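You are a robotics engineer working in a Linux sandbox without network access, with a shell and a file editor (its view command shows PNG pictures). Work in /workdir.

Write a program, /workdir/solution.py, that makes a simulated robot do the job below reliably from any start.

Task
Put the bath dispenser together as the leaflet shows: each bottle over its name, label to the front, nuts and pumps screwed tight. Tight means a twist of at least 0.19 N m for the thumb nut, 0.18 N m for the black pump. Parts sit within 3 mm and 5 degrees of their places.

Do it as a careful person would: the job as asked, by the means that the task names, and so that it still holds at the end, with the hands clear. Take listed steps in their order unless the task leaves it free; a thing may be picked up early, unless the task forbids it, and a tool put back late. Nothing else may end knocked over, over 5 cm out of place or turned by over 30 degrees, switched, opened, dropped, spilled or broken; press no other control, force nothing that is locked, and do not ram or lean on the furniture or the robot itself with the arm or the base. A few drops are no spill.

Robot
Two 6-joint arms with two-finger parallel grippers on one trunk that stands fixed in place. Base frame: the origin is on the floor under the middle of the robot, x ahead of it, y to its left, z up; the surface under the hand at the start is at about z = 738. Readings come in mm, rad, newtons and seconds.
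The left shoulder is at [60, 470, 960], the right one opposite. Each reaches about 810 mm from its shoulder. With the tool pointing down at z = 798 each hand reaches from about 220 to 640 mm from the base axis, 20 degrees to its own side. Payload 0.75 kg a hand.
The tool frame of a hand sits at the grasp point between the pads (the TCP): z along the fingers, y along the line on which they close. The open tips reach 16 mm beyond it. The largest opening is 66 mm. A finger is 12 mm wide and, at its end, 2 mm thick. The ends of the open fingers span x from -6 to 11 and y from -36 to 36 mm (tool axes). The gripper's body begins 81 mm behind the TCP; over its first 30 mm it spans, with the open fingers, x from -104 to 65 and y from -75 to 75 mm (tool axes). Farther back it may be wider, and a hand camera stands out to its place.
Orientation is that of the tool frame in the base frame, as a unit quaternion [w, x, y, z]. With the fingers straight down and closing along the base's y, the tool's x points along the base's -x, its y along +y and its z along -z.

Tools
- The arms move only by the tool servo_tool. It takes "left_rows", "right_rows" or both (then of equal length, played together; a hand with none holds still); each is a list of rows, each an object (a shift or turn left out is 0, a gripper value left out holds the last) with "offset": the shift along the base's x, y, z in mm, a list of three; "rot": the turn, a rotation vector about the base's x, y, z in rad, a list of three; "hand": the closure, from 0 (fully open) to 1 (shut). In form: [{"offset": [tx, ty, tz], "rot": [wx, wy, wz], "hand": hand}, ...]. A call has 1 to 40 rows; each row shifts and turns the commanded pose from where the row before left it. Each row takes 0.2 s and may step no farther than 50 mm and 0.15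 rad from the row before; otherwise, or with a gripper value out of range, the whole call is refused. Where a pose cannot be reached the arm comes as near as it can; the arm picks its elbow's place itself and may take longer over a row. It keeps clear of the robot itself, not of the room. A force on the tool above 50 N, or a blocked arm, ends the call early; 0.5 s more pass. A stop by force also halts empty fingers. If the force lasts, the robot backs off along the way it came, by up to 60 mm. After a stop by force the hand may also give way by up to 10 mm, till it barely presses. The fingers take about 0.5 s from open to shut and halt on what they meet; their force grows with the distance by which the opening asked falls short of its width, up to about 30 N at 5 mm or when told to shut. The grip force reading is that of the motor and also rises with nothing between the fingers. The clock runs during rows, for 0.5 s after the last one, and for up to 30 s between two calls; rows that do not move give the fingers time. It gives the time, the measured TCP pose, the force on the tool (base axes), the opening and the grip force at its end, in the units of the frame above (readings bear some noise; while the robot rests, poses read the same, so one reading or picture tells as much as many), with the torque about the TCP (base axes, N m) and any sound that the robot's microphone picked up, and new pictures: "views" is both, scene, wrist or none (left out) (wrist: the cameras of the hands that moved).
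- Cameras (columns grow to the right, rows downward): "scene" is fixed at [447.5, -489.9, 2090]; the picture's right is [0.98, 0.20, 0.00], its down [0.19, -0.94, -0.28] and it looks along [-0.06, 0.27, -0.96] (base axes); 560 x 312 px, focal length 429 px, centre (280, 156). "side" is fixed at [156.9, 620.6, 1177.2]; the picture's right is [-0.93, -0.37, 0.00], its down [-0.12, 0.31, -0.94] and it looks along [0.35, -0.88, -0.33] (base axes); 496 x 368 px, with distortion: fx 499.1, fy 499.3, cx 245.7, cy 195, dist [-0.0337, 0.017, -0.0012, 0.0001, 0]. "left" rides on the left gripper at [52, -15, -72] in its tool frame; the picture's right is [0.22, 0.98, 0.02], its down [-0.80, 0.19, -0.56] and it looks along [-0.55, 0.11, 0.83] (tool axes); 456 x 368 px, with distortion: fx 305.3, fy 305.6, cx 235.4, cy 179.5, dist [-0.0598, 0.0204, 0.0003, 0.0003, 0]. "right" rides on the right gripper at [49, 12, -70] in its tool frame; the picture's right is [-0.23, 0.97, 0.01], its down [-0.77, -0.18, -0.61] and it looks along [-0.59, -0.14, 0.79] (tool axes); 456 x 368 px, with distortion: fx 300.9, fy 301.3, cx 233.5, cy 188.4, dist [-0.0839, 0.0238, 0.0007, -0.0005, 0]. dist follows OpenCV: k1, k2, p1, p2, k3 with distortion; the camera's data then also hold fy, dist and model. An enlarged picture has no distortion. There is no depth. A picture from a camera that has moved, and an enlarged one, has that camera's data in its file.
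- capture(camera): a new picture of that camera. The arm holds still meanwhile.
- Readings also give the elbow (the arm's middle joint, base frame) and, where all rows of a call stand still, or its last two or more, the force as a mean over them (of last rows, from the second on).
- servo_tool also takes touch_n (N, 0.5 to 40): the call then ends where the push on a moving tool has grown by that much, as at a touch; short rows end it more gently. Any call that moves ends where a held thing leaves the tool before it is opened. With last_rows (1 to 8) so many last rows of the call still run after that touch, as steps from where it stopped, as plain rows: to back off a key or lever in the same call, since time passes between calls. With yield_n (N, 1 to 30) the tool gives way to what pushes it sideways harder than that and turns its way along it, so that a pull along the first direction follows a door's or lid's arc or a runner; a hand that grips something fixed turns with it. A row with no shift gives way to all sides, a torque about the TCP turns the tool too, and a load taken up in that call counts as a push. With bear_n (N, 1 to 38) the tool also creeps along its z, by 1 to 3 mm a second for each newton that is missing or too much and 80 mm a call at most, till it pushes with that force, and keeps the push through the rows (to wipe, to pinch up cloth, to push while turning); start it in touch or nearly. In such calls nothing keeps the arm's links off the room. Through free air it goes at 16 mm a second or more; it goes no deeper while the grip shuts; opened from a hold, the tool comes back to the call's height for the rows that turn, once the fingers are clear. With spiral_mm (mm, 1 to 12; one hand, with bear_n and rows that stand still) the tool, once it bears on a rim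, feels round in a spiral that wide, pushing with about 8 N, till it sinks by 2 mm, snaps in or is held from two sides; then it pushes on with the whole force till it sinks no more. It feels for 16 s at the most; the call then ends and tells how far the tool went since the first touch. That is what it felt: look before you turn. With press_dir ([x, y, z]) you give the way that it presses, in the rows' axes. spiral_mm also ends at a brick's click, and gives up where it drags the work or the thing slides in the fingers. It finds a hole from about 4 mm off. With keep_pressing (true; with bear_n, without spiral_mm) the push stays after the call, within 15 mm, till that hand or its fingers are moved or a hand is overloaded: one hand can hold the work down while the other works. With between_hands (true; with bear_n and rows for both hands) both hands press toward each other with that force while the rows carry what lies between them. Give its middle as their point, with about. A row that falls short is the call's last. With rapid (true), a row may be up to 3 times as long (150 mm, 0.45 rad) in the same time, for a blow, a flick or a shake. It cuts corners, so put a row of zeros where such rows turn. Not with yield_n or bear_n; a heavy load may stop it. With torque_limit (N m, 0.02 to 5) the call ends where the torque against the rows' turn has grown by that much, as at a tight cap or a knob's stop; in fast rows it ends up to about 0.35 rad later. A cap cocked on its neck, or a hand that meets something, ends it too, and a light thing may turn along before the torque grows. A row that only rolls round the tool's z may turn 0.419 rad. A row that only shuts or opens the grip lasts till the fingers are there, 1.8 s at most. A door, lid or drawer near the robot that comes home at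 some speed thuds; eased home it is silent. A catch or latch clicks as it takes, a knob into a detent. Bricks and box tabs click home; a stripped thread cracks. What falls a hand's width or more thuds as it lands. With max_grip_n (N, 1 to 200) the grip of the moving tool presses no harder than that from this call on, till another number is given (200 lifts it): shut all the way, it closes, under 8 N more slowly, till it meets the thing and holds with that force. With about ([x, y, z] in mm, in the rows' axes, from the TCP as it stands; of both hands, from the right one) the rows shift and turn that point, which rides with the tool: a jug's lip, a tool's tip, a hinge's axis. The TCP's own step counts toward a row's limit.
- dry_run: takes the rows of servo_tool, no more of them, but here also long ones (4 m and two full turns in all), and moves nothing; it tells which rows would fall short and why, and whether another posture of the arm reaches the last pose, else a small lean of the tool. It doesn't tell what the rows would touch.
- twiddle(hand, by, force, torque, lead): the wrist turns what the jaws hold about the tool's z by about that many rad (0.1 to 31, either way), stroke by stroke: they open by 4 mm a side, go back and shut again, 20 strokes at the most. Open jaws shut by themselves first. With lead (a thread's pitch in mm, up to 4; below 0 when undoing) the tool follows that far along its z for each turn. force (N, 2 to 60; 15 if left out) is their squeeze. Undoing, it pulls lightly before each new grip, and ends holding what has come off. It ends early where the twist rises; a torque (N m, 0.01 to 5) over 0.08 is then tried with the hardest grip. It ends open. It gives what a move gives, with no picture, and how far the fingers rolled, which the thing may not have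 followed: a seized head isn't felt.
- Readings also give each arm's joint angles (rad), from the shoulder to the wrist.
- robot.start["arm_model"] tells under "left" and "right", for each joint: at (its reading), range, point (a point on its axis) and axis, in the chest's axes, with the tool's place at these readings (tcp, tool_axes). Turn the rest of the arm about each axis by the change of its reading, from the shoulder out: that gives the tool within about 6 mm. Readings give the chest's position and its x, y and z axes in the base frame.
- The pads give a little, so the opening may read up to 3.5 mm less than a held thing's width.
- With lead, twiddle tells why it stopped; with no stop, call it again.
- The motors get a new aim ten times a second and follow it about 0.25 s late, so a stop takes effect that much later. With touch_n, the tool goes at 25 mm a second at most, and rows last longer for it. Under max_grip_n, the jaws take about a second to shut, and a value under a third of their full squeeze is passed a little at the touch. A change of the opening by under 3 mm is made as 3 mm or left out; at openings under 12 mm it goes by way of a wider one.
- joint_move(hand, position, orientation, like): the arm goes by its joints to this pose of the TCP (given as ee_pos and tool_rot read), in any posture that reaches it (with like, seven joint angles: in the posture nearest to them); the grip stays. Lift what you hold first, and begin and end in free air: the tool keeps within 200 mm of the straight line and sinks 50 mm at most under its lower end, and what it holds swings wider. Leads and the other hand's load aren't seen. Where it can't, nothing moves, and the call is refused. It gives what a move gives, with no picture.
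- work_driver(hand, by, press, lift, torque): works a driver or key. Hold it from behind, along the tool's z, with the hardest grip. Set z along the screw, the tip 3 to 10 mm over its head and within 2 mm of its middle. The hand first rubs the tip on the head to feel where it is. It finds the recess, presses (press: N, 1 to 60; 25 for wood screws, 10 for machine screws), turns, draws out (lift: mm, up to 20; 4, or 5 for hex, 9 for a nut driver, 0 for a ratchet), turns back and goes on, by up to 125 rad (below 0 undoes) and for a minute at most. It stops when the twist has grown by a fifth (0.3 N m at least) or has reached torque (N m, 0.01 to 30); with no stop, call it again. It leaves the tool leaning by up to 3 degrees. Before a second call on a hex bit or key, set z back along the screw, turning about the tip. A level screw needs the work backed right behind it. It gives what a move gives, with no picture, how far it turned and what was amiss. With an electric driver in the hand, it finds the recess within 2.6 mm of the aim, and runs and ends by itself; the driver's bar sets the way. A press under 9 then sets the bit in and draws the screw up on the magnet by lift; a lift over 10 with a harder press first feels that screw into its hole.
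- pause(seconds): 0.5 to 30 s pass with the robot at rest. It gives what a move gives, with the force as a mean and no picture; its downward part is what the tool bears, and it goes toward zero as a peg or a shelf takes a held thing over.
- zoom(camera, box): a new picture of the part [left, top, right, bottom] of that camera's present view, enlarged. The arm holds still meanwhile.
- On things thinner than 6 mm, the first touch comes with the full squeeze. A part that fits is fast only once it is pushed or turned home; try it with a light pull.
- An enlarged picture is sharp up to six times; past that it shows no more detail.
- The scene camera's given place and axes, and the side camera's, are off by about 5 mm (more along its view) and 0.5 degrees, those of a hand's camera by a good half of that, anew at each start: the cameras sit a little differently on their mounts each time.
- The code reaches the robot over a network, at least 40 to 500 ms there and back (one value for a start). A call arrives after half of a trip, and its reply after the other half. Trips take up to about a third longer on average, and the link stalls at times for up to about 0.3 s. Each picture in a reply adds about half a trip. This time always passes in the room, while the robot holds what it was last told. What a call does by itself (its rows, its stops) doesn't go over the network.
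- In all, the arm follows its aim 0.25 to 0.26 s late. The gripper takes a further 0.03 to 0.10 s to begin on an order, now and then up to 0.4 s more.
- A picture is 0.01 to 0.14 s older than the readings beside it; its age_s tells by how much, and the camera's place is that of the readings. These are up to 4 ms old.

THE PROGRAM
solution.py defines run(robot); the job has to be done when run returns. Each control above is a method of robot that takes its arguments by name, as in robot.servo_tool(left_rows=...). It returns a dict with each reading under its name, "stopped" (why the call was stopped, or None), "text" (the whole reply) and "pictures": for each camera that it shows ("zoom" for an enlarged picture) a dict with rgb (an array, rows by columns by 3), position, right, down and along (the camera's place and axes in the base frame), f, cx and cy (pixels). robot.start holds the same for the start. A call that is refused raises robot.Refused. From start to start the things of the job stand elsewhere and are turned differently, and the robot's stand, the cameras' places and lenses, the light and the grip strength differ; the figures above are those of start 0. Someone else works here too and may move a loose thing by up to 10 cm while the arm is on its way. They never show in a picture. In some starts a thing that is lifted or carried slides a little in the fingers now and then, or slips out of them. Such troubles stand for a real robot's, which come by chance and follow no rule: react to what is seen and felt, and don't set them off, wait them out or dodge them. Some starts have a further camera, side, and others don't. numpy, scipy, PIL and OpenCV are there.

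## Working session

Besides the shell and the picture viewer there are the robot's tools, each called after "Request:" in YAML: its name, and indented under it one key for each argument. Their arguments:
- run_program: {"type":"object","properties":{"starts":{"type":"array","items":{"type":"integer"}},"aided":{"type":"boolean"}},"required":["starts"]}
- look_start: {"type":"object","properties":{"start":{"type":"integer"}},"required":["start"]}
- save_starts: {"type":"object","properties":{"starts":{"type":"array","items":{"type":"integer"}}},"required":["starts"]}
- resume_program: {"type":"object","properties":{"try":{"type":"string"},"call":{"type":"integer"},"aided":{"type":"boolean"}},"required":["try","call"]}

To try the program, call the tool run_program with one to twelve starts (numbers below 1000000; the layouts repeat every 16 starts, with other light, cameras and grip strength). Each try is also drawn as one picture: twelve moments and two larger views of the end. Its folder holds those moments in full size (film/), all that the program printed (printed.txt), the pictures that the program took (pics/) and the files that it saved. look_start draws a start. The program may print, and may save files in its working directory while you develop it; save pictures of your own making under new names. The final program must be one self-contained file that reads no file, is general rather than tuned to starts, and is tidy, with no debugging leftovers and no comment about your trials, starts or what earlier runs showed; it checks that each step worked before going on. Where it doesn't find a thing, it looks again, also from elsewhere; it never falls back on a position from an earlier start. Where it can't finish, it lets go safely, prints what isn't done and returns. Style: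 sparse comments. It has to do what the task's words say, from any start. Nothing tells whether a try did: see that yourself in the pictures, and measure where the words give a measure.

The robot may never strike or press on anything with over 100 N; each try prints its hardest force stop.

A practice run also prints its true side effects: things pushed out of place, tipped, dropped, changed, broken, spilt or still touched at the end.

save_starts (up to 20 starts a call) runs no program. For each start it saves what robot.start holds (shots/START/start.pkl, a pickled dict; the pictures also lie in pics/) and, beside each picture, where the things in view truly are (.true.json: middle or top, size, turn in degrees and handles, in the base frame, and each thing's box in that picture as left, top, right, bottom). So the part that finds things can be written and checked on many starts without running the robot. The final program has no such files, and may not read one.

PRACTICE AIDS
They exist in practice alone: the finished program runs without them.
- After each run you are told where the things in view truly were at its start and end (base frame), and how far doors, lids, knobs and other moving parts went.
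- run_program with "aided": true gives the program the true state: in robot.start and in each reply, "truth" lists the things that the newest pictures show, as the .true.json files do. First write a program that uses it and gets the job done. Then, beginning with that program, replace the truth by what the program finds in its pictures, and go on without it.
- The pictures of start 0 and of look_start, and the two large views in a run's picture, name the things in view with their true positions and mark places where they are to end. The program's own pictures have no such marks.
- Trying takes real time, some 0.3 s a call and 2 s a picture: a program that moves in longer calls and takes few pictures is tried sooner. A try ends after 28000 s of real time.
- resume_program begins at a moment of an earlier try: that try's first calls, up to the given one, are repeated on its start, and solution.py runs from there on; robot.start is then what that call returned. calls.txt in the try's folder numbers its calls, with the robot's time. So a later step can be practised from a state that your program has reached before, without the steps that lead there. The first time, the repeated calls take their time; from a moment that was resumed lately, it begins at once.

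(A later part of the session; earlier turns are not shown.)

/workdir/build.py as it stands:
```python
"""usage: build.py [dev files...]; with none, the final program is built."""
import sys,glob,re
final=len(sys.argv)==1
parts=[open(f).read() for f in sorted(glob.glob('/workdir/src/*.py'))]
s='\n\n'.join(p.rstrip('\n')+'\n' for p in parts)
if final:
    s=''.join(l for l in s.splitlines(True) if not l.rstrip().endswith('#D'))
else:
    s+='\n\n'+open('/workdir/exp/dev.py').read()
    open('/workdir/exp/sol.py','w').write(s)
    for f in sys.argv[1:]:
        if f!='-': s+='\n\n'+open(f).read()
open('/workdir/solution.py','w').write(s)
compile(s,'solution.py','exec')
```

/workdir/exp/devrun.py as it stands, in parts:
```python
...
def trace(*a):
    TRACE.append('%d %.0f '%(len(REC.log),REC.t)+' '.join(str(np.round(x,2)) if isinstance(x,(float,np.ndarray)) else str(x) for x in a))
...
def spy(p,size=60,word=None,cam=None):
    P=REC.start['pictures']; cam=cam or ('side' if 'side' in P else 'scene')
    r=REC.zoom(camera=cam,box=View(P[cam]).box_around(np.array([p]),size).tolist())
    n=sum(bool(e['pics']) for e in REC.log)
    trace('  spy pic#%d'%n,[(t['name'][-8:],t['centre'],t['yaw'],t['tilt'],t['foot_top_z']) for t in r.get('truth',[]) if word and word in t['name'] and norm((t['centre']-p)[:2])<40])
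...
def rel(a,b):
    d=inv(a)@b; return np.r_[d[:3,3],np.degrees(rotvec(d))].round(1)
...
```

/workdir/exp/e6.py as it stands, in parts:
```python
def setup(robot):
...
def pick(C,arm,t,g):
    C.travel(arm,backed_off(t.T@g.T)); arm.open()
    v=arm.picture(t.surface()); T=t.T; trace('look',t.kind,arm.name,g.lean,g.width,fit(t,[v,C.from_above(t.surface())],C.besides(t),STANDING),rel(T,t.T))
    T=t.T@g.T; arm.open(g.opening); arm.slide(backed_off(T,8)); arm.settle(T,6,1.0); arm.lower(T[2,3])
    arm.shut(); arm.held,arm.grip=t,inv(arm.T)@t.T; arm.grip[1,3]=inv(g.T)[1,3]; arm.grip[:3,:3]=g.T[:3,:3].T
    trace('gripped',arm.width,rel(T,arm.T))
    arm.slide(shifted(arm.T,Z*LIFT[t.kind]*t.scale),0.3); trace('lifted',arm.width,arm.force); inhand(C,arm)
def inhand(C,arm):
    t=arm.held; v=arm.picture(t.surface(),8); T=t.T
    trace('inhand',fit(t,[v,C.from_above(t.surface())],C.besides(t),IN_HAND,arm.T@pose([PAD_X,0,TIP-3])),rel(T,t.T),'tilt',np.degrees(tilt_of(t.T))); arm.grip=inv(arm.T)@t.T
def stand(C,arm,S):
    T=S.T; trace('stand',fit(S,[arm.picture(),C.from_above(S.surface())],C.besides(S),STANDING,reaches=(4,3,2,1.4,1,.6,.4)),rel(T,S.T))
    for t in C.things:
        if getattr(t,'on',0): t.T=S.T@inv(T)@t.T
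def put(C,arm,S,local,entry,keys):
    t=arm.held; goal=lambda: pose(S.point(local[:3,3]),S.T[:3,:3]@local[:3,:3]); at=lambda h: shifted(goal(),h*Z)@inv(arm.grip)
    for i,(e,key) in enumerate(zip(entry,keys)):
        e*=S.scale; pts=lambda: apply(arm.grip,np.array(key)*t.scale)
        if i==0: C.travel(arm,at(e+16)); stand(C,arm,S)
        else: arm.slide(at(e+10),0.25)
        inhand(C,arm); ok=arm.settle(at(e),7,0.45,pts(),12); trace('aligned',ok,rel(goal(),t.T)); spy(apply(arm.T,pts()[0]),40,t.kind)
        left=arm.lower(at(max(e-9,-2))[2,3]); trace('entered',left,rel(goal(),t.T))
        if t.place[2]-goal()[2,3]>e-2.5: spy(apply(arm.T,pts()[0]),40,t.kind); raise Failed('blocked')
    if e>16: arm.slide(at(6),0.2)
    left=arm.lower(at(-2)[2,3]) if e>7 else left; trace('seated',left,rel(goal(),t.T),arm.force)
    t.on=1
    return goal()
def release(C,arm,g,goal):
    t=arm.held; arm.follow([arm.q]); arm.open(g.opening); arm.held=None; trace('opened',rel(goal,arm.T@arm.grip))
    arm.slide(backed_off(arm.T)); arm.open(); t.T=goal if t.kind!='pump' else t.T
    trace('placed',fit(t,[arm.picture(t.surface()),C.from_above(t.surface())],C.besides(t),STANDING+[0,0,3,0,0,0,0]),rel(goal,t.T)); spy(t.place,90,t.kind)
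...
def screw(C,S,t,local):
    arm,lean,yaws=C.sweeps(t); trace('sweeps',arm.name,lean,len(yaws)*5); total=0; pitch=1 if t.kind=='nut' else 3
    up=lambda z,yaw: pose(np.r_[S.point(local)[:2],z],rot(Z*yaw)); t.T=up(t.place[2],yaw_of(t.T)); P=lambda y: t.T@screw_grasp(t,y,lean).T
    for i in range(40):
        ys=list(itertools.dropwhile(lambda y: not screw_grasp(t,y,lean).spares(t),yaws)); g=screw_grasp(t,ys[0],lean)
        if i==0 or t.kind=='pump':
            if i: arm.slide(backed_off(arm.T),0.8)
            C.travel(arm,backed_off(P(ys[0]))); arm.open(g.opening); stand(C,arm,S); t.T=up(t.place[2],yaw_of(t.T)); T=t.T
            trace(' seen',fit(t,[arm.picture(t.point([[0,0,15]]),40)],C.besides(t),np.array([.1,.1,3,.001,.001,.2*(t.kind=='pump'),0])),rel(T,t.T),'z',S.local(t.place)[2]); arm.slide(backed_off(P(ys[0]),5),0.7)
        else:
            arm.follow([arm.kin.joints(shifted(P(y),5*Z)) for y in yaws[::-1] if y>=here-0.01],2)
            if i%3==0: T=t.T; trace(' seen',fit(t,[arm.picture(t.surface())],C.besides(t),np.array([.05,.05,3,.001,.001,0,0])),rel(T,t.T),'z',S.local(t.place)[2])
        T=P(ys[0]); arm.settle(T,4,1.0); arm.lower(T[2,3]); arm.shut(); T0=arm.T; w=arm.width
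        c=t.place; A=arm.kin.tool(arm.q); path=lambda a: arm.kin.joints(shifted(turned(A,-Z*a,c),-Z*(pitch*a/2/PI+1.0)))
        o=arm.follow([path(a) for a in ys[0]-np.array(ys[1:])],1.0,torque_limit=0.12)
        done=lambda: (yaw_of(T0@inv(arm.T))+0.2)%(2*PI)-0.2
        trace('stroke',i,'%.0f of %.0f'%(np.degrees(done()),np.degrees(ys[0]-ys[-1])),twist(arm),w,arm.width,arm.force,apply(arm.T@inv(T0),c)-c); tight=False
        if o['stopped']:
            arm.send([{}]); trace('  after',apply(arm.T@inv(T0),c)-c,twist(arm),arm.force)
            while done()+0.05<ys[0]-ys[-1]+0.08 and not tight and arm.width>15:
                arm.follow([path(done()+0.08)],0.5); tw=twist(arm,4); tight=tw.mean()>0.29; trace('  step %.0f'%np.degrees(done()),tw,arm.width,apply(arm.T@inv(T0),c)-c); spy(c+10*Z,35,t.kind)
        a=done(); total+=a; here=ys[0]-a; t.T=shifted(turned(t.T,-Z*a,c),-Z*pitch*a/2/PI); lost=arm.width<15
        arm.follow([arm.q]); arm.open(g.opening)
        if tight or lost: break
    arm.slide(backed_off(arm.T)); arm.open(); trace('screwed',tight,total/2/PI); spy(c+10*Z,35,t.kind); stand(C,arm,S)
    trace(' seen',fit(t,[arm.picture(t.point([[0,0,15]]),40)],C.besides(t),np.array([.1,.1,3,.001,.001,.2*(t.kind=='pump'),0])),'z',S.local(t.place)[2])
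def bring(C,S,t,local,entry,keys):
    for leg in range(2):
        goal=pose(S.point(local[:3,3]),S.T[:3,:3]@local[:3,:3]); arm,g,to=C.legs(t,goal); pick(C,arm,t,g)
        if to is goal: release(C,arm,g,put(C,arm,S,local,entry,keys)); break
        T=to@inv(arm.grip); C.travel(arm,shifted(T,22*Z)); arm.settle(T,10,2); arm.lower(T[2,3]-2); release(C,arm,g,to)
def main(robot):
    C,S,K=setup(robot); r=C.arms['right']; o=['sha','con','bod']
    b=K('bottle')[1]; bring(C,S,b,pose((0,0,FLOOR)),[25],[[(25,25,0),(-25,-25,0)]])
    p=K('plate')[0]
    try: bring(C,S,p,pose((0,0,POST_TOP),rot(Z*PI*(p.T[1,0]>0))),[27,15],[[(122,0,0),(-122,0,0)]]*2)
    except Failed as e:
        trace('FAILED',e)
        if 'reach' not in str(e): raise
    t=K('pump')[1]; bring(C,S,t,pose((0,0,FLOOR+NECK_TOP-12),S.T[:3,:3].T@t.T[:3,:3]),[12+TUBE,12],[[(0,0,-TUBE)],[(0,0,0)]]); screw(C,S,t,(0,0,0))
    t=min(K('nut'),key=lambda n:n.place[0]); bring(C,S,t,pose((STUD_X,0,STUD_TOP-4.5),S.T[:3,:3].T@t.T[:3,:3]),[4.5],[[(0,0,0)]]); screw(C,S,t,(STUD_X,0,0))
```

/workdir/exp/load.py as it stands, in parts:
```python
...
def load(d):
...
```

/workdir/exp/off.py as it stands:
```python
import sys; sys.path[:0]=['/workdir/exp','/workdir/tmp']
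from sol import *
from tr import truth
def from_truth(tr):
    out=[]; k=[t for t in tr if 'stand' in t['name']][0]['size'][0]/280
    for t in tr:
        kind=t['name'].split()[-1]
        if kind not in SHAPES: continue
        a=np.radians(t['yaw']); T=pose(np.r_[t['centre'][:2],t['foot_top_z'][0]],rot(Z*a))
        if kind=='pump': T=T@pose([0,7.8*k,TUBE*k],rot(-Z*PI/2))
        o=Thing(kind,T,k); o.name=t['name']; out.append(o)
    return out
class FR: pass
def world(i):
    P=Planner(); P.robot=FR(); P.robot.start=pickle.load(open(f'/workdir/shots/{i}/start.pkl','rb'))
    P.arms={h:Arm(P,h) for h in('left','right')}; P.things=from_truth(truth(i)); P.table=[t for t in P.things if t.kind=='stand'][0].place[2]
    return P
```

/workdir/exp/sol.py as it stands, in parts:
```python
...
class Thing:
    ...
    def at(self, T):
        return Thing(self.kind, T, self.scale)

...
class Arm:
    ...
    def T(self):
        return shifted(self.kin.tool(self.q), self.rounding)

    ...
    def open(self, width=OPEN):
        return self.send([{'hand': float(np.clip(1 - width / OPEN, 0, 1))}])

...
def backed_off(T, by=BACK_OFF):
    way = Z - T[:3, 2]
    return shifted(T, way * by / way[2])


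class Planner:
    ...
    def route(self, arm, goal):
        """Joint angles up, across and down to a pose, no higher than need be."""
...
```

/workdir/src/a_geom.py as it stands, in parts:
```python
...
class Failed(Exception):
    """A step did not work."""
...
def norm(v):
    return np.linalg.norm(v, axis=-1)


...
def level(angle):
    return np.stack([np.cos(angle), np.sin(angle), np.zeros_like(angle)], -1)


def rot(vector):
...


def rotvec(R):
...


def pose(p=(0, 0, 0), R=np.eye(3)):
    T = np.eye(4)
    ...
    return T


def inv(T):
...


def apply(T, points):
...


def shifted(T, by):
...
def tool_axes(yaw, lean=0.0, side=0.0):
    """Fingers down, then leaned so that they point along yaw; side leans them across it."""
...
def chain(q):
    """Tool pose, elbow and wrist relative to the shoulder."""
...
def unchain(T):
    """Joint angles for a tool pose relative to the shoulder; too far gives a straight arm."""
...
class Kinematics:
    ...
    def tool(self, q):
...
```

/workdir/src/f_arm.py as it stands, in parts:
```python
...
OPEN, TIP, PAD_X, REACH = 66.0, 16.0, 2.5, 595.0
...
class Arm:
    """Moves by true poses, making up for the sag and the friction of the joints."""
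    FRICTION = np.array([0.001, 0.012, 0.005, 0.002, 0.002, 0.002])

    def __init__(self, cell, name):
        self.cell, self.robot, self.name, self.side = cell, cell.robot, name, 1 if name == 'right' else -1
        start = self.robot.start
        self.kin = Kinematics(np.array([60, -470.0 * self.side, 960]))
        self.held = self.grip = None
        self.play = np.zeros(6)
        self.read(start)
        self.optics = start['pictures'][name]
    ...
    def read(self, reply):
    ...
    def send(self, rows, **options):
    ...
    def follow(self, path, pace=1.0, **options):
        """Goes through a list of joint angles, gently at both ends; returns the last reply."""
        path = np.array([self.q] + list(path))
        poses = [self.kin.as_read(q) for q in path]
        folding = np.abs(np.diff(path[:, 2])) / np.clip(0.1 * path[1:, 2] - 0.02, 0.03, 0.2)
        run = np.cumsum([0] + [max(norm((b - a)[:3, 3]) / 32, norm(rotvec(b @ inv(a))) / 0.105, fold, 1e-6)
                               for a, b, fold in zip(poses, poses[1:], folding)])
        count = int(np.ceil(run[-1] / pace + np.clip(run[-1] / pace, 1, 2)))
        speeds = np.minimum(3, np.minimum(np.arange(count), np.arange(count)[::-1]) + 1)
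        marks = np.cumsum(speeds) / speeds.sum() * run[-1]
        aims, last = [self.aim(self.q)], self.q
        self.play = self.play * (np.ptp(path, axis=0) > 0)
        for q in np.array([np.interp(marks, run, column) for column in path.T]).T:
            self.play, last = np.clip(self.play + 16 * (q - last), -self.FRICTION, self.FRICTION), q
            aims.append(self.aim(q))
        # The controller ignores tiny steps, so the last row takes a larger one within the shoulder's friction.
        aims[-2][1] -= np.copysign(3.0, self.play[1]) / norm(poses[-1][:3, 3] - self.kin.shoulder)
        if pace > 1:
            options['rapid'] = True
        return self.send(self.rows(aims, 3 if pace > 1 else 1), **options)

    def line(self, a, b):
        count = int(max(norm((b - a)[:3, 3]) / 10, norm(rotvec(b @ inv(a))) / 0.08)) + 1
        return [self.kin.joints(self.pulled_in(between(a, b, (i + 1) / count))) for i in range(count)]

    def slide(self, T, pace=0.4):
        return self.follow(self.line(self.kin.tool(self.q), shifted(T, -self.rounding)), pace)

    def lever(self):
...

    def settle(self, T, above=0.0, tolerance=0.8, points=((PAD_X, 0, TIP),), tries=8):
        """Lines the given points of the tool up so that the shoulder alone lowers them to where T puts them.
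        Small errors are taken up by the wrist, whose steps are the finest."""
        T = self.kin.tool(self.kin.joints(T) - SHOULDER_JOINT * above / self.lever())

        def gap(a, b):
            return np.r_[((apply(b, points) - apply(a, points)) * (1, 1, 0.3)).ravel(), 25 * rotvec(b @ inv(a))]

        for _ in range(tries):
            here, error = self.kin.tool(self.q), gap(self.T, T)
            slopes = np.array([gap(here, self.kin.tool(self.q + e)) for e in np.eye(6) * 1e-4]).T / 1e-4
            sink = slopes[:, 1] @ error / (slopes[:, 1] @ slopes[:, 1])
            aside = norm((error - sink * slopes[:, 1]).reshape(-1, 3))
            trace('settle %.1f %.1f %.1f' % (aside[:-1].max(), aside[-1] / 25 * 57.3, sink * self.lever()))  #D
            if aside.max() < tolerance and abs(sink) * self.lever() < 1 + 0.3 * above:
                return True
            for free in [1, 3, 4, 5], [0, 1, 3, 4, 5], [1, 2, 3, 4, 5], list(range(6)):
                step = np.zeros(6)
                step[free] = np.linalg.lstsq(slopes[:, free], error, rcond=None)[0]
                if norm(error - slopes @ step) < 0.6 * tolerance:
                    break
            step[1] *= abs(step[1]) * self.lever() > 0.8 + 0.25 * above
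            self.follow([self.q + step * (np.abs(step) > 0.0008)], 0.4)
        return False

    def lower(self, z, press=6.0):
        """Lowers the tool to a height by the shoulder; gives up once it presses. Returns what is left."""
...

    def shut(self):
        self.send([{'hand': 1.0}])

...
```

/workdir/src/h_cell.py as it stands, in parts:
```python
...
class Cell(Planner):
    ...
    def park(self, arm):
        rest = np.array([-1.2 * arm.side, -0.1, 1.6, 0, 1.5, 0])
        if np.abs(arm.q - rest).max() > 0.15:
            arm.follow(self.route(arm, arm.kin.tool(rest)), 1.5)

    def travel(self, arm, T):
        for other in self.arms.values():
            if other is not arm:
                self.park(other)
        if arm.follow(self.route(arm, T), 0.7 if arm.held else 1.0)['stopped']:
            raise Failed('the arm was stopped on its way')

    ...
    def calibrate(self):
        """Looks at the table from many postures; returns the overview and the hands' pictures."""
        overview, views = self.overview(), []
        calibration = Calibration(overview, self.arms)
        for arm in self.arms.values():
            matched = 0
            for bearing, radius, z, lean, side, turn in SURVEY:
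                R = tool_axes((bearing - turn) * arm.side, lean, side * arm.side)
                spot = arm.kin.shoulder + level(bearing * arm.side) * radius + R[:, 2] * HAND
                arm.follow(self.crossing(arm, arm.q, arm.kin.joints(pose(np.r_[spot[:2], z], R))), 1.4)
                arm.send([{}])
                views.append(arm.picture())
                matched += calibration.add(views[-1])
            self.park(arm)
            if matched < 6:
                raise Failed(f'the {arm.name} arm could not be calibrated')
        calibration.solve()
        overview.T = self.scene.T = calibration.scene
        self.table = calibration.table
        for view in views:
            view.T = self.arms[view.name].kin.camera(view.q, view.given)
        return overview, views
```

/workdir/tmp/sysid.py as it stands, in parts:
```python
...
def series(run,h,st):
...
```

```bash
cd /workdir && cat > tmp/sys3.py <<'E'
import sys; sys.path[:0]=['/workdir/tmp']
from sysid import *
cmd=lambda T,x: unchain(pose(T[:3,3]+x[:3],T[:3,:3]@tool_axes(0)@rot(x[3:6])))
for run,st in [('013_start0',0)]+[(f'015_start{s}',s) for s in (0,3,5,6,9,10,12,13)]:
  for h in ('left','right'):
    S=series(run,h,st)[:250]
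    Q=np.array([s[2] for s in S]); dq=np.r_[np.zeros((1,6)),np.diff(Q,axis=0)]; sg=np.sign(dq)*(abs(dq)>0.004)
    lev=np.array([norm(chain(q)[0][:2,3]) for q in Q])/550
    def res(x):
        lag=(np.array([cmd(s[1][-1],np.r_[0,0,x[0],0,0,0]) for s in S])-Q)*1000
        return np.r_[(lag[:,1]-x[1]*lev-sg[:,1]*(x[2]+x[3]*(lev-1)))*abs(sg[:,1]),(lag[:,2]-x[4]-sg[:,2]*x[5])*abs(sg[:,2]),(lag[:,4]-x[6]-sg[:,4]*x[7])*abs(sg[:,4]),(x[0]-6)]
    o=least_squares(res,np.zeros(8),loss='soft_l1',f_scale=3); print(run,h,len(S),o.x.round(1))
E
python3 tmp/sys3.py
```

```text
013_start0 left 69 [  8.5 -17.1  15.9  13.9  -9.6   9.2  -3.6   2.3]
013_start0 right 250 [  3.5 -22.2  13.    5.4   3.2   3.4 -11.    1.7]
015_start0 left 26 [ 10.5 -16.2  16.2  13.  -17.9  13.4   2.9   4.2]
015_start0 right 49 [  8.2 -27.1  16.6  16.7 -12.2   8.1   7.2   2.8]
015_start3 left 48 [  4.4 -22.9  16.5  -5.3  -1.   12.5  -1.9   2.4]
015_start3 right 48 [  6.1 -23.6  17.8  32.  -10.3   8.7   1.4   2.4]
015_start5 left 44 [ 12.1 -20.2  16.   12.7 -15.   11.5   4.4   2.8]
015_start5 right 48 [  7.2 -23.2  18.7  22.2 -17.5   7.4  10.2   4. ]
015_start6 left 60 [ 11.1 -25.5  15.8  21.  -12.8   8.5   4.6   1.9]
015_start6 right 26 [ 11.2 -21.6  16.7  11.4 -21.2  13.8  13.8   5.7]
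015_start9 left 45 [ 12.2 -21.9  16.1  22.  -13.9  10.3   4.7   3.9]
015_start9 right 34 [  4.2 -15.6  13.4  13.8 -10.4   7.1  -3.4   2.6]
015_start10 left 46 [  9.9 -19.8  14.7   8.4  -9.7   5.6   1.9   2.5]
015_start10 right 49 [  7.3 -24.6  17.7  17.3 -10.8   6.7   3.    2.7]
015_start12 left 26 [ 13.5 -20.   15.    7.7 -18.3   9.2   8.4   1.1]
015_start12 right 42 [  6.6 -25.3  16.8  19.  -11.1   8.2   7.5   2.8]
015_start13 left 45 [  7.3 -16.6  16.3  16.3  -7.3   6.7  -2.8   1.8]
015_start13 right 56 [  9.  -23.5  15.3   9.2 -17.6   9.5   9.3   4.5]
```

```bash
cd /workdir && cat > tmp/q.py <<'E'
import sys; sys.path[:0]=['/workdir/exp']
from off import *
L=pickle.load(open('runs/015_start9/log.pkl','rb'))
for e in L[120:126]:
    if e['name']=='zoom': continue
    r=e['r']; q=np.array(r['right_joint angles'])[[0,1,3,4,5,6]]; print(e['n'],q,norm(chain(q)[2]).round(),r['right_ee_pos'],r['right_contact_force'])
print([ (np.round(x['offset']),np.round(x['rot'],2)) for x in L[124]['args']['right_rows'][:6]])
E
python3 tmp/q.py
```

```text
121 [ 1.08  0.86  0.92 -0.07  1.39  2.62] 567.0 [336.4, 11.6, 850.8] [-8.9, -17.3, -0.5]
122 [ 1.07  0.86  0.84 -0.07  1.5   2.62] 575.0 [335.0, 8.8, 872.7] [4.0, 7.0, -16.1]
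125 [ 1.08  0.86  0.86 -0.07  1.51  2.62] 573.0 [332.4, 3.9, 868.7] [0.6, 2.4, -2.6]
[(array([-2., -4.,  4.]), array([-0.01,  0.  , -0.  ])), (array([-3., -5., 14.]), array([-0., -0., -0.])), (array([-4., -7., 21.]), array([-0., -0., -0.])), (array([ 11., -10.,   8.]), array([-0., -0., -0.])), (array([21., -9., -7.]), array([-0.  ,  0.  , -0.01])), (array([ 19., -12.,  -3.]), array([-0.  ,  0.  , -0.01]))]
```

```bash
cd /workdir && python3 - <<'E'
import re
s=open('src/f_arm.py').read()
s=s.replace("    FRICTION = np.array([0.001, 0.012, 0.005, 0.002, 0.002, 0.002])\n","")
s=s.replace("""        self.play = self.play * (np.ptp(path, axis=0) > 0)
""","""        friction = np.array([0.001, 2.9e-5 * self.lever(), 0.005, 0.002, 0.002, 0.002])
""").replace("-self.FRICTION, self.FRICTION","-friction, friction")
a=s.index("        # The controller ignores tiny"); b=s.index("        if pace > 1:")
s=s[:a]+s[b:]
s=s.replace("""    def line(self, a, b):""",'''    def go(self, path, pace):
        """Goes through free air. Friction in the joints can pass for a push, so it goes on slower after a stop."""
        for _ in range(4):
            if not self.follow(path, pace)['stopped']:
                return
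            path, pace = path[np.argmin(norm(path - self.q)):], 0.45 * min(pace, 1)
        raise Failed('the arm was stopped on its way')

    def line(self, a, b):''')
s=s.replace("        return self.follow(self.line(self.kin.tool(self.q), shifted(T, -self.rounding)), pace)","        self.go(self.line(self.kin.tool(self.q), shifted(T, -self.rounding)), pace)")
a=s.index("    def settle("); b=s.index("    def shut(")
s=s[:a]+'''    def settle(self, T, tolerance=1.0, points=((PAD_X, 0, TIP),), slack=1.5):
        """Corrects the pose till the given points of the tool are where T puts them."""
        for tried in range(10):
            error = apply(T, points) - apply(self.T, points)
            aside, rise = max(norm(error[:, :2]).max(), 40 * norm(rotvec(T @ inv(self.T)))), error[:, 2].mean()
            trace('settle %.1f %.1f' % (aside, rise))  #D
            if aside < tolerance * (1 + 0.08 * tried) and abs(rise) < slack:
                return
            self.slide(shifted(T, -Z * rise * (abs(rise) < 0.6 * slack)))

    def press(self, force, seconds, **options):
        """Sinks till the tool bears on something."""
        reply = self.send([{}] * round(5 * seconds), bear_n=force, press_dir=[0, 0, -1], **options)
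        self.play[1] = 2.9e-5 * self.lever()
        return reply

'''+s[b:]
open('src/f_arm.py','w').write(s)
s=open('src/h_cell.py').read()
s=s.replace("""        if arm.follow(self.route(arm, T), 0.7 if arm.held else 1.0)['stopped']:
            raise Failed('the arm was stopped on its way')""","        arm.go(self.route(arm, T), 0.7 if arm.held else 1.0)").replace("arm.follow(self.route(arm, arm.kin.tool(rest))","arm.go(self.route(arm, arm.kin.tool(rest))").replace("arm.follow(self.crossing","arm.go(self.crossing")
open('src/h_cell.py','w').write(s)
s=open('exp/e6.py').read()
s=s.replace("arm.slide(backed_off(T,8)); arm.settle(T,6,1.0); arm.lower(T[2,3])","arm.slide(backed_off(T,8)); arm.settle(T,1.2)")
a=s.index("        inhand(C,arm); ok="); b=s.index("    t.on=1")
s=s[:a]+'''        inhand(C,arm); d=level(RNG.uniform(0,6.28)); off=lambda: (apply(arm.T,pts())-apply(at(e),pts())).round(1).tolist()
        for o in ([3.,0.,0.,0.] if MODE else [3.6,2.8,2.1,1.4,.7,0.,0.,0.]):
            arm.settle(shifted(at(e+5),o*d),0.8,pts(),2); b=off(); r=arm.press(2,1.4); trace('PECK',t.kind,o,b,off(),arm.force,arm.width)
            if MODE and off()[0][2]>-2.5: r=arm.press(4,1,spiral_mm=5); trace('SPIRAL',off(),arm.force,arm.width)
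            if off()[0][2]<-2.5: break
            arm.slide(shifted(arm.T,6*Z),0.25)
        else: spy(apply(arm.T,pts()[0]),40,t.kind); raise Failed('blocked')
        spy(apply(arm.T,pts()[0]),40,t.kind); stand(C,arm,S)
    arm.press(3,1.6); trace('SEATED',rel(goal(),t.T),arm.force)
'''+s[b:]
s=s.replace("T=P(ys[0]); arm.settle(T,4,1.0); arm.lower(T[2,3]);","T=P(ys[0]); arm.settle(T,1.0,slack=1.2);").replace("arm.settle(T,10,2); arm.lower(T[2,3]-2);","arm.settle(shifted(T,8*Z),2,slack=4); arm.press(2,1.4);")
s=s.replace("t=arm.held; arm.follow([arm.q]); arm.open","t=arm.held; arm.open").replace("        arm.follow([arm.q]); arm.open","        arm.open")
s=s.replace("    C,S,K=setup(robot);","    global RNG,MODE; RNG=np.random.default_rng(1); MODE=[t for t in robot.start['truth'] if 'stand' in t['name']][0]['centre'][1]>-120\n    C,S,K=setup(robot);")
open('exp/e6.py','w').write(s)
E
python3 build.py exp/devrun.py exp/e6.py
```

```text
(no output)
```

Request:
run_program:
  starts: [0,12,5,13,10]
  aided: true

```text
start 0: the program ran to its end; ended at 333 s after 263 calls; force stops 0; side effects: disp pump1 is still touched; picture: runs/016_start0/film.png
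truly, at the start (base frame, mm): shampoo bottle middle [562.0, 59.0, 803.0], turned -111.0 degrees; conditioner bottle middle [339.0, -11.0, 803.0], turned -92.0 degrees; body wash bottle middle [427.0, 109.0, 803.0], turned -106.0 degrees; locking plate middle [595.0, -132.0, 752.0], turned -105.0 degrees; thumb nut middle [319.0, -216.0, 746.0], turned -80.0 degrees; thumb nut middle [576.0, -348.0, 746.0], turned -93.0 degrees; black pump middle [368.0, -433.0, 818.0], turned 4.0 degrees; black pump middle [441.0, -428.0, 818.0], turned 4.0 degrees; black pump middle [514.0, -423.0, 818.0], turned 4.0 degrees; pump block middle [441.0, -420.0, 789.0], turned -86.0 degrees; slate dispenser stand middle [468.0, -154.0, 805.0], turned -96.0 degrees; plate rest middle [590.0, -133.0, 744.0], turned -92.0 degrees
truly, at the end (base frame, mm): shampoo bottle middle [562.0, 59.0, 803.0], turned -111.0 degrees; conditioner bottle middle [468.0, -154.0, 817.0], turned -96.0 degrees; body wash bottle middle [427.0, 109.0, 803.0], turned -106.0 degrees; locking plate middle [467.0, -155.0, 858.0], turned -95.0 degrees; thumb nut middle [319.0, -216.0, 746.0], turned -80.0 degrees; thumb nut middle [576.0, -348.0, 746.0], turned -93.0 degrees; black pump middle [368.0, -433.0, 818.0], turned 4.0 degrees; black pump middle [469.0, -162.0, 862.0], turned 5.0 degrees; black pump middle [514.0, -423.0, 818.0], turned 4.0 degrees; slate dispenser stand middle [468.0, -154.0, 805.0], turned -95.0 degrees; plate rest middle [590.0, -133.0, 744.0], turned -92.0 degrees; pump block middle [441.0, -420.0, 789.0], turned -86.0 degrees; leaflet middle [778.0, -132.0, 872.0], turned -92.0 degrees
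cal,entry,keys)); break
                                   ~~~^^^^^^^^^^^^^^^^^^^^^^^^^^
  File "solution.py", line 1102, in put
    else: spy(apply(arm.T,pts()[0]),40,t.kind); raise Failed('blocked')
                                                ^^^^^^^^^^^^^^^^^^^^^^^
<run_path>.Failed: blocked

real 267

start 12: the program ran to its end; ended at 253 s after 192 calls; force stops 0; side effects: disp yoke is still touched; picture: runs/016_start12/film.png
truly, at the start (base frame, mm): shampoo bottle middle [476.0, 268.0, 807.0], turned -128.0 degrees; conditioner bottle middle [445.0, 23.0, 807.0], turned 33.0 degrees; body wash bottle middle [565.0, -6.0, 807.0], turned -34.0 degrees; locking plate middle [602.0, -196.0, 760.0], turned 77.0 degrees; thumb nut middle [312.0, -196.0, 753.0], turned -88.0 degrees; thumb nut middle [436.0, -380.0, 753.0], turned -99.0 degrees; black pump middle [391.0, -486.0, 822.0], turned 17.0 degrees; black pump middle [458.0, -466.0, 822.0], turned 15.0 degrees; black pump middle [525.0, -445.0, 822.0], turned 17.0 degrees; pump block middle [456.0, -459.0, 794.0], turned -73.0 degrees; slate dispenser stand middle [441.0, -167.0, 809.0], turned -91.0 degrees; plate rest middle [598.0, -195.0, 752.0], turned -100.0 degrees
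truly, at the end (base frame, mm): shampoo bottle middle [476.0, 268.0, 807.0], turned -128.0 degrees; conditioner bottle middle [442.0, -167.0, 820.0], turned -91.0 degrees; body wash bottle middle [565.0, -6.0, 807.0], turned -34.0 degrees; locking plate middle [444.0, -165.0, 897.0], turned 88.0 degrees; thumb nut middle [312.0, -196.0, 753.0], turned -88.0 degrees; thumb nut middle [436.0, -380.0, 753.0], turned -99.0 degrees; black pump middle [391.0, -486.0, 822.0], turned 17.0 degrees; black pump middle [458.0, -466.0, 822.0], turned 15.0 degrees; black pump middle [525.0, -445.0, 822.0], turned 17.0 degrees; slate dispenser stand middle [441.0, -167.0, 809.0], turned -91.0 degrees; plate rest middle [598.0, -195.0, 752.0], turned -100.0 degrees; pump block middle [456.0, -459.0, 794.0], turned -73.0 degrees; leaflet middle [800.0, -69.0, 883.0], turned -88.0 degrees
cal,entry,keys)); break
                                   ~~~^^^^^^^^^^^^^^^^^^^^^^^^^^
  File "solution.py", line 1102, in put
    else: spy(apply(arm.T,pts()[0]),40,t.kind); raise Failed('blocked')
                                                ^^^^^^^^^^^^^^^^^^^^^^^
<run_path>.Failed: blocked

real 201

start 5: the program ran to its end; ended at 676 s after 371 calls; force stops 0; side effects: none; picture: runs/016_start5/film.png
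truly, at the start (base frame, mm): shampoo bottle middle [597.0, 70.0, 809.0], turned -138.0 degrees; conditioner bottle middle [535.0, 178.0, 809.0], turned -102.0 degrees; body wash bottle middle [368.0, 116.0, 809.0], turned 87.0 degrees; locking plate middle [596.0, -119.0, 759.0], turned -88.0 degrees; thumb nut middle [370.0, -250.0, 753.0], turned -95.0 degrees; thumb nut middle [453.0, -302.0, 753.0], turned -137.0 degrees; black pump middle [338.0, -382.0, 823.0], turned -17.0 degrees; black pump middle [404.0, -407.0, 823.0], turned -21.0 degrees; black pump middle [471.0, -433.0, 823.0], turned -21.0 degrees; pump block middle [407.0, -400.0, 795.0], turned -111.0 degrees; slate dispenser stand middle [468.0, -108.0, 810.0], turned -82.0 degrees; plate rest middle [594.0, -117.0, 751.0], turned -99.0 degrees
truly, at the end (base frame, mm): shampoo bottle middle [597.0, 70.0, 809.0], turned -138.0 degrees; conditioner bottle middle [467.0, -108.0, 822.0], turned -83.0 degrees; body wash bottle middle [368.0, 116.0, 809.0], turned 87.0 degrees; locking plate middle [467.0, -109.0, 862.0], turned -81.0 degrees; thumb nut middle [485.0, -223.0, 872.0], turned -131.0 degrees; thumb nut middle [453.0, -302.0, 753.0], turned -137.0 degrees; black pump middle [338.0, -382.0, 823.0], turned -17.0 degrees; black pump middle [474.0, -112.0, 848.0], turned 60.0 degrees; black pump middle [471.0, -433.0, 823.0], turned -21.0 degrees; slate dispenser stand middle [467.0, -108.0, 810.0], turned -81.0 degrees; plate rest middle [594.0, -117.0, 751.0], turned -99.0 degrees; pump block middle [407.0, -400.0, 795.0], turned -111.0 degrees; leaflet middle [815.0, -60.0, 877.0], turned -78.0 degrees
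real 590

start 13: the program ran to its end; ended at 327 s after 172 calls; force stops 3, the hardest at 50 N; side effects: disp conditioner is still touched; picture: runs/016_start13/film.png
truly, at the start (base frame, mm): shampoo bottle middle [612.0, 149.0, 814.0], turned -108.0 degrees; conditioner bottle middle [503.0, 152.0, 814.0], turned -118.0 degrees; body wash bottle middle [358.0, 211.0, 814.0], turned -51.0 degrees; locking plate middle [587.0, -117.0, 760.0], turned 60.0 degrees; thumb nut middle [379.0, -166.0, 754.0], turned -179.0 degrees; thumb nut middle [467.0, -240.0, 754.0], turned -58.0 degrees; black pump middle [432.0, -358.0, 830.0], turned -17.0 degrees; black pump middle [506.0, -380.0, 830.0], turned -17.0 degrees; black pump middle [579.0, -402.0, 830.0], turned -17.0 degrees; pump block middle [508.0, -372.0, 800.0], turned -107.0 degrees; slate dispenser stand middle [461.0, -50.0, 816.0], turned -89.0 degrees; plate rest middle [582.0, -116.0, 752.0], turned -92.0 degrees
truly, at the end (base frame, mm): shampoo bottle middle [612.0, 149.0, 814.0], turned -108.0 degrees; conditioner bottle middle [448.0, -50.0, 855.0], turned -91.0 degrees; body wash bottle middle [358.0, 211.0, 814.0], turned -51.0 degrees; locking plate middle [587.0, -117.0, 760.0], turned 60.0 degrees; thumb nut middle [379.0, -166.0, 754.0], turned -179.0 degrees; thumb nut middle [467.0, -240.0, 754.0], turned -58.0 degrees; black pump middle [432.0, -358.0, 830.0], turned -17.0 degrees; black pump middle [506.0, -380.0, 830.0], turned -17.0 degrees; black pump middle [579.0, -402.0, 830.0], turned -17.0 degrees; slate dispenser stand middle [461.0, -50.0, 816.0], turned -89.0 degrees; plate rest middle [582.0, -116.0, 752.0], turned -92.0 degrees;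 pump block middle [508.0, -372.0, 800.0], turned -107.0 degrees; leaflet middle [845.0, -62.0, 874.0], turned -102.0 degrees
cal,entry,keys)); break
                                   ~~~^^^^^^^^^^^^^^^^^^^^^^^^^^
  File "solution.py", line 1102, in put
    else: spy(apply(arm.T,pts()[0]),40,t.kind); raise Failed('blocked')
                                                ^^^^^^^^^^^^^^^^^^^^^^^
<run_path>.Failed: blocked

real 270

start 10: the program ran to its end; ended at 587 s after 401 calls; force stops 0; side effects: none; picture: runs/016_start10/film.png
truly, at the start (base frame, mm): shampoo bottle middle [460.0, 174.0, 803.0], turned -77.0 degrees; conditioner bottle middle [568.0, 252.0, 803.0], turned -51.0 degrees; body wash bottle middle [353.0, 199.0, 803.0], turned -23.0 degrees; locking plate middle [616.0, 42.0, 748.0], turned -92.0 degrees; thumb nut middle [401.0, -204.0, 741.0], turned -92.0 degrees; thumb nut middle [642.0, -172.0, 741.0], turned -111.0 degrees; black pump middle [424.0, -391.0, 819.0], turned 26.0 degrees; black pump middle [496.0, -357.0, 819.0], turned 26.0 degrees; black pump middle [567.0, -322.0, 819.0], turned 26.0 degrees; pump block middle [492.0, -349.0, 788.0], turned -64.0 degrees; slate dispenser stand middle [482.0, -32.0, 804.0], turned -86.0 degrees; plate rest middle [613.0, 40.0, 739.0], turned -73.0 degrees
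truly, at the end (base frame, mm): shampoo bottle middle [460.0, 174.0, 803.0], turned -77.0 degrees; conditioner bottle middle [479.0, -33.0, 817.0], turned -89.0 degrees; body wash bottle middle [353.0, 199.0, 803.0], turned -23.0 degrees; locking plate middle [616.0, 42.0, 748.0], turned -92.0 degrees; thumb nut middle [446.0, -276.0, 741.0], turned -93.0 degrees; thumb nut middle [642.0, -172.0, 741.0], turned -111.0 degrees; black pump middle [424.0, -391.0, 819.0], turned 26.0 degrees; black pump middle [482.0, -41.0, 846.0], turned 23.0 degrees; black pump middle [567.0, -322.0, 819.0], turned 26.0 degrees; slate dispenser stand middle [479.0, -33.0, 804.0], turned -87.0 degrees; pump block middle [492.0, -349.0, 788.0], turned -64.0 degrees; plate rest middle [613.0, 40.0, 739.0], turned -73.0 degrees; leaflet middle [863.0, -97.0, 862.0], turned -100.0 degrees
real 443
```

```bash
cd /workdir && cat > tmp/t.sh <<'E'
#!/bin/bash
# t.sh run start pattern [width]
grep -E "$3" /workdir/runs/$1_start$2/trace.txt | sed -E 's/  +/ /g; s/\[ /[/g; s/, / /g; s/\.0\b//g; s/\. / /g' | cut -c1-${4:-170}
E
chmod +x tmp/t.sh; for s in 0 12; do echo == $s; tmp/t.sh 016 $s 'PECK|SPIRAL|SEATED|opened|placed'; done; tmp/t.sh 016 0 '!!' 300 | head -3
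```

```text
== 0
103 143 PECK bottle 3.6 [[-3.2 -0.2 5.6] [-3.1 -0.1 5.8]] [[-2.9 -0.5 -1.3] [-2.8 -0.3 -1.1]] [1.2 0 2.5] 47.1
106 147 PECK bottle 2.8 [[-2.5 0 5.5] [-2.3 0.2 5.6]] [[0.4 2.6 4.3] [0.6 2.8 4.4]] [11.4 7.6 -3.5] 47.1
111 154 PECK bottle 2.1 [[-2.7 0.1 3.5] [-2.7 0.1 3.5]] [[1 1 -3.3] [1.1 1 -3.3]] [1.5 1 3.1] 47.1
115 156 SEATED [-1.3 1.1 6.4 0.5 0.4 -0 ] [0.2 -0.6 1.9]
116 158 opened [-0.8 0.7 6.5 0.5 0.4 -0 ]
120 160 placed (0.88 221) [-1.7 1.1 1 0 0 -0.4]
140 188 PECK plate 3.6 [[3.6 -0.6 5.7] [3.4 -0.6 5.2]] [[4.3 -0.5 -0.6] [4.5 -0.5 -0.8]] [3.1 0.5 6.2] 42.4
144 193 PECK plate 2.8 [[3 -1.1 6.4] [2.9 -1.1 6]] [[2.5 -1.3 1.6] [2.1 -1.3 2]] [9.3 4.7 -1.3] 42.4
149 199 PECK plate 2.1 [[2.3 -0.6 5.3] [1.2 -0.5 5]] [[4.6 0.7 2] [3.5 0.8 4.5]] [8.8 4.7 -2 ] 42.4
155 206 PECK plate 1.4 [[1.7 -0.4 5.4] [1.2 -0.3 5.3]] [[2 -0.2 1.6] [2.3 -0.2 3]] [7.7 4.3 -0.5] 42.4
160 213 PECK plate 0.7 [[0.2 -0.2 5] [0.5 -0.2 4.6]] [[2.4 1.1 -2.9] [2.3 1.1 -2.5]] [2.6 0.6 2.6] 42.4
169 219 PECK plate 3.6 [[3.1 2.6 4.2] [1.6 2.8 4]] [[5.6 4.2 1] [4.1 4.3 1.8]] [-3.4 -2.7 5.8] 42.6
174 225 PECK plate 2.8 [[1.6 2.1 5.2] [1 2.2 5.6]] [[2 2.4 2.2] [0.7 2.5 3.8]] [7.4 3.2 -0.1] 42.4
186 239 PECK plate 2.1 [[1.3 1.5 4.3] [1.8 1.5 4.4]] [[4.3 3.4 2.1] [5.1 3.3 4.4]] [-3.1 -2.2 4 ] 41.6
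192 246 PECK plate 1.4 [[0.7 1.4 5.3] [0.1 1.5 5.7]] [[2.6 2.1 1.6] [3.1 2 4.5]] [9.9 5.1 -0.2] 41.6
196 252 PECK plate 0.7 [[0.5 0.4 3.7] [0.1 0.5 3.1]] [[2.6 1.5 -3] [1.5 1.6 -2.8]] [-0.7 0.2 4.2] 41.6
200 254 SEATED [-2.7 2.9 7.3 0.4 0.3 0.2] [1.1 0.3 5.7]
201 256 opened [-2.4 2.4 7.3 0.2 0.2 0.2]
205 260 placed (0.81 312) [0.8 -1.1 -0.4 -0 -0 0 ]
225 288 PECK pump 3.6 [[3.6 -0.7 6.7]] [[3.7 -1.2 -3.3]] [17.5 13.8 4.4] 30.4
233 295 PECK pump 3.6 [[-2.1 3.4 6.9]] [[-0.1 5.1 2.9]] [1.1 0.4 4 ] 30.4
239 302 PECK pump 2.8 [[-1.2 2.6 3.8]] [[-0.5 2.4 0]] [5 4.4 9 ] 30.4
242 306 PECK pump 2.1 [[-0.9 1.4 4]] [[1.3 3.3 0.1]] [6.6 5.8 11.1] 30.4
246 312 PECK pump 1.4 [[-0 1.8 5.4]] [[2.4 3.6 2.4]] [11.4 7.7 1.8] 30.4
252 319 PECK pump 0.7 [[-0.3 0.3 4.4]] [[2.7 2.6 2.6]] [8.1 5.6 1.4] 30.4
255 323 PECK pump 0 [[0.3 0.1 5]] [[2.2 1.6 0.4]] [3.4 2.2 7.3] 30.4
258 327 PECK pump 0 [[-0.6 -0.5 6.6]] [[0.3 1.3 4.3]] [9.9 7.7 0.8] 30.4
261 331 PECK pump 0 [[-0.5 0.4 6.2]] [[1 1.6 -0.4]] [1.3 0.9 3.6] 30.4
== 12
110 155 PECK bottle 3.6 [[-4 0.1 5.4] [-4.3 -0.1 5.5]] [[-4.1 0.8 0.5] [-4.3 0.7 0.4]] [-0.4 -0.1 3.6] 44.9
114 160 PECK bottle 2.8 [[-2.1 -0.1 5.8] [-2.2 -0.3 6.1]] [[1.3 3.4 4.1] [1.3 3.4 4.3]] [12.9 11.9 -4.7] 44.9
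119 166 PECK bottle 2.1 [[-1.9 -1 4.4] [-1.9 -1 4.5]] [[0.6 2 3.1] [0.4 1.8 3.2]] [10.5 9.2 -3.6] 44.9
123 171 PECK bottle 1.4 [[-1.6 -0.6 4.8] [-1.8 -0.7 4.6]] [[-0.9 0.5 -2.2] [-1.2 0.2 -2.1]] [0.3 0.2 1.1] 44.9
126 175 PECK bottle 0.7 [[-0.2 0.3 5.6] [-0.3 0.2 5.6]] [[2.4 3.2 3.7] [2.2 3 3.7]] [13.6 12.3 -3.9] 44.9
130 181 PECK bottle 0 [[-0.6 -0.6 3.2] [-0.6 -0.6 3.1]] [[0.5 0 -2.8] [0.5 -0 -2.9]] [-3.4 -3.6 -0.5] 44.9
134 183 SEATED [-0.4 1.5 8 -0.1 -0.1 0.1] [0.2 -0.1 0.9]
135 184 opened [0.5 2.4 8.1 0.1 -0.3 0.1]
139 187 placed (0.79 229) [-1.5 1 1.1 -0 0 -0.1]
160 215 PECK plate 3.6 [[3.2 -1.3 3.4] [3.3 -1.3 3.6]] [[6 0.1 0.2] [5 0.1 -1.1]] [1.9 0.6 4.9] 40.3
165 221 PECK plate 2.8 [[2.1 -0.8 4.7] [1.9 -0.8 4.8]] [[1.8 -0.4 -2.5] [2.2 -0.4 -2.2]] [-2 -1.1 2.7] 40.3
167 224 PECK plate 2.1 [[1.7 -0.1 4] [1.9 -0.1 3.7]] [[3.4 1.2 3.7] [4 1.2 1.2]] [8.5 5.3 -0.5] 40.3
170 228 PECK plate 1.4 [[0.8 -1.1 7.2] [1.2 -1.1 6.5]] [[2.4 -0.1 -0.3] [3.2 -0.1 -0.5]] [0.9 0.7 3 ] 40.3
174 233 PECK plate 0.7 [[1 0.1 6.4] [1 0.1 5.1]] [[0.4 -0 3.4] [1 -0 1.2]] [8.8 5.7 -1 ] 40.3
179 239 PECK plate 0 [[0.4 -0.2 4.2] [-0.3 -0.2 5]] [[4.2 1.1 5.1] [3.4 1.1 3.2]] [8.4 6.3 -0.5] 40.3
184 245 PECK plate 0 [[0.7 -0.2 5.6] [0.3 -0.2 5.7]] [[1.9 -0.4 2.6] [0.7 -0.4 1.9]] [8.8 6.2 0.1] 40.3
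190 252 PECK plate 0 [[-0 0.4 5.3] [0.2 0.4 5.6]] [[3.5 2 6.1] [2.4 2 3.9]] [7.8 5.1 -0.4] 40.3
```

```bash
cd /workdir && for s in 5 13 10; do echo == $s; tmp/t.sh 016 $s 'PECK|SPIRAL|SEATED|opened|placed|piral|first touch' 230; done
```

```text
== 5
100 156 opened [3.4 1 -1.9 0.2 -0.8 0.1]
104 159 placed (0.89 256) [2.2 0.5 1.2 0 0 -0.1]
124 192 PECK bottle 3 [[-3.2 -0.1 3.3] [-3.3 -0.3 3.3]] [[-1.9 0.1 -3.8] [-2 0 -4]] [1.6 0.9 2 ] 45.5
128 195 SEATED [0.8 -2.4 10.1 -0 -0.2 0.1] [-2.5 -3.8 0.1]
129 196 opened [-1.2 -3.1 9.5 0.1 -0.2 0.3]
133 199 placed (0.79 277) [0.3 -0.7 1.3 0 0 -0.1]
160 236 PECK plate 3 [[3.4 -0.7 5.6] [3.8 -0.7 6.2]] [[2.9 -1 -1.3] [2.9 -1 0.2]] [-7.7 -3.3 2.2] 41.3
161 252 !! stopped in row 5 (right hand): it sank and bears again or is held from two sides; the commanded pose is now the measured one | the right tool went since the first touch: [-1.2 -1.8 -12.3]
161 252 SPIRAL [[2.9 -1.5 -14.6] [2 -1.7 -10.7]] [4.9 2 2.9] 40.8
174 264 PECK plate 3 [[2.2 1.8 6] [2.3 1.8 6.2]] [[-4.3 0.3 1.5] [-1.5 0.7 -1.8]] [3.2 1.3 3.3] 40.8
175 278 !! stopped in row 5 (right hand): it sank and bears again or is held from two sides; the commanded pose is now the measured one | the right tool went since the first touch: [2.3 1.2 -4.5]
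175 278 SPIRAL [[1.3 1.7 -11.2] [-1.7 1.2 -14.8]] [-0.4 -0.4 2.7] 40.6
179 281 SEATED [-1.6 0.5 1.2 -1.7 -0.9 0.7] [-3.1 -3.4 5 ]
180 282 opened [-1.1 1 1.9 -1.7 -0.9 0.6]
184 285 placed (0.77 483) [-0.5 -0.9 -0.6 -0 0 0.2]
205 319 PECK pump 3 [[2.6 -1.3 6.2]] [[2.6 -1 -4.1]] [20 18.3 5.1] 29.1
214 330 PECK pump 3 [[-0.9 2.8 4.7]] [[0.9 2.9 -0.2]] [6.6 5 9.1] 29.1
215 345 !! stopped in row 5 (right hand): it sank and bears again or is held from two sides; the commanded pose is now the measured one | the right tool went since the first touch: [-1.1 -5.9 -10.1]
215 345 SPIRAL [[-0.4 -2.9 -10.2]] [4.2 4.8 3.6] 29.1
219 349 SEATED [1.1 0.1 1.1 0.4 0.8 1.1] [8.8 8.2 8 ]
220 350 opened [1.6 0.4 0.5 0.2 1 1.2]
224 353 placed (0.83 161) [0.3 0 1.3 0.1 1 3.2]
303 493 PECK nut 3 [[-3.6 1.5 3.5]] [[-0 3.8 3]] [10.3 5 0.8] 22.6
304 503 !! stopped in row 5 (right hand): it sank and bears again or is held from two sides; the commanded pose is now the measured one | the right tool went since the first touch: [-1.9 -5.1 -5.5]
304 503 SPIRAL [[-0.5 -0.2 -4.9]] [8.9 4.3 4.9] 22.1
308 506 SEATED [-0.4 0.5 -0.9 2.1 2.1 1 ] [-1.9 -0.3 6 ]
309 507 opened [-0.9 1.1 -0.9 2.3 2.2 1 ]
313 510 placed (0.76 197) [0.3 0.1 -0.5 0 -0 0.4]
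== 13
109 165 opened [-19.9 -2.8 12.3 -1.7 3.4 0.4]
113 168 placed (0.31 258) [-0.8 0.2 0.5 -0 0 2.8]
147 226 PECK bottle 3 [[-3.3 -0.8 4.5] [-3.4 -0.9 4.4]] [[-2.3 0.7 4.4] [-2.4 0.7 4.4]] [20 21 4.7] 23
148 243 !! None | the right tool went since the first touch: [-0.6 -0.2 -2.6]
148 243 SPIRAL [[0.4 5.1 1.1] [-2.3 2.1 1.5]] [-2.1 -1.5 7.4] 22.9
156 255 PECK bottle 0 [[-0.5 0.9 4.7] [-0.7 0.7 4.9]] [[-0.8 1 4.7] [-0.9 0.9 4.9]] [20.6 22 4.5] 22.8
157 272 !! None | the right tool went since the first touch: [-2.6 -0.9 -3.3]
157 272 SPIRAL [[-1.8 4.7 0.9] [-4.9 1.3 1.9]] [-1.9 -2.4 -0.2] 22.9
164 283 PECK bottle 0 [[0.5 -0.2 4.9] [0.7 -0.1 4.9]] [[3.2 1.4 5.2] [3.2 1.4 4.9]] [19.4 21.6 4.5] 22.9
165 300 !! None | the right tool went since the first touch: [-1.3 0.8 -4.3]
165 300 SPIRAL [[6.6 6 1.3] [3 1.9 0.2]] [18.2 15.7 9.1] 22.9
169 308 PECK bottle 0 [[0.8 -0.2 5.1] [0.8 -0.2 5.4]] [[1.4 0.4 5.1] [1.2 0.3 5.3]] [-11.9 -11.9 -3.8] 22.9
170 325 !! None | the right tool went since the first touch: [-5.3 -0.5 -4.3]
170 325 SPIRAL [[-5.7 3.1 -0.2] [-8.7 -0.3 2]] [3.6 2.8 1.2] 23
== 10
106 159 opened [-1.3 2.1 6.7 0.3 0.2 0.3]
110 162 placed (0.63 261) [-1.6 1.4 2.1 -0 -0 -0.7]
130 195 PECK bottle 3 [[-3.5 0 2.8] [-3.4 0.1 3.3]] [[-1.7 0.9 -4.3] [-2 0.6 -4]] [15.8 19.6 -3.5] 50.8
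134 198 SEATED [-1.2 -0.3 6.4 0.9 1.1 0.4] [9.9 11 -2.2]
135 199 opened [-1.1 -0.4 6.4 0.9 1.1 0.4]
139 202 placed (0.64 278) [-1 -0.7 1.6 -0 -0 0 ]
162 234 PECK pump 3 [[3 0 7]] [[3.4 -0.3 -7]] [24.6 19 3.9] 31.5
171 244 PECK pump 3 [[1.7 2.3 4]] [[5.3 3.9 1.1]] [7.6 3.2 9.2] 31.5
172 261 !! None | the right tool went since the first touch: [-0.2 6.8 1]
172 261 SPIRAL [[5.2 11.2 2.2]] [0.7 3.7 9.7] 31.5
183 274 PECK pump 0 [[0.6 0.1 4.2]] [[1.7 0.4 -9.1]] [1.7 2.2 4.3] 31.5
187 278 SEATED [0.7 2 2.3 -0.3 0.5 -0.3] [4.1 2.1 7 ]
188 279 opened [1.4 1.8 1.7 -0.2 0.2 -0.2]
192 282 placed (0.72 295) [1.1 0.2 2.8 -0.2 0.2 1.8]
369 532 PECK nut 3 [[2.8 -0.8 5.7]] [[4.8 0.7 1.3]] [16.7 11.9 0.3] 0
370 539 !! stopped in row 5 (right hand): it sank and bears again or is held from two sides; the commanded pose is now the measured one | the right tool went since the first touch: [3.4 0.1 -5.3]
370 539 SPIRAL [[11.4 2.6 -17.7]] [4.8 3.3 1 ] 0
374 542 SEATED [-3.6 14.3 -19.3 3.3 2.3 -0.2] [4 1.8 6 ]
375 543 opened [-1.6 23.6 -13.1 4.8 3.4 -1.6]
379 546 placed (0.33 130) [-1.6 0.7 0.2 -0 -0 -0.8]
```

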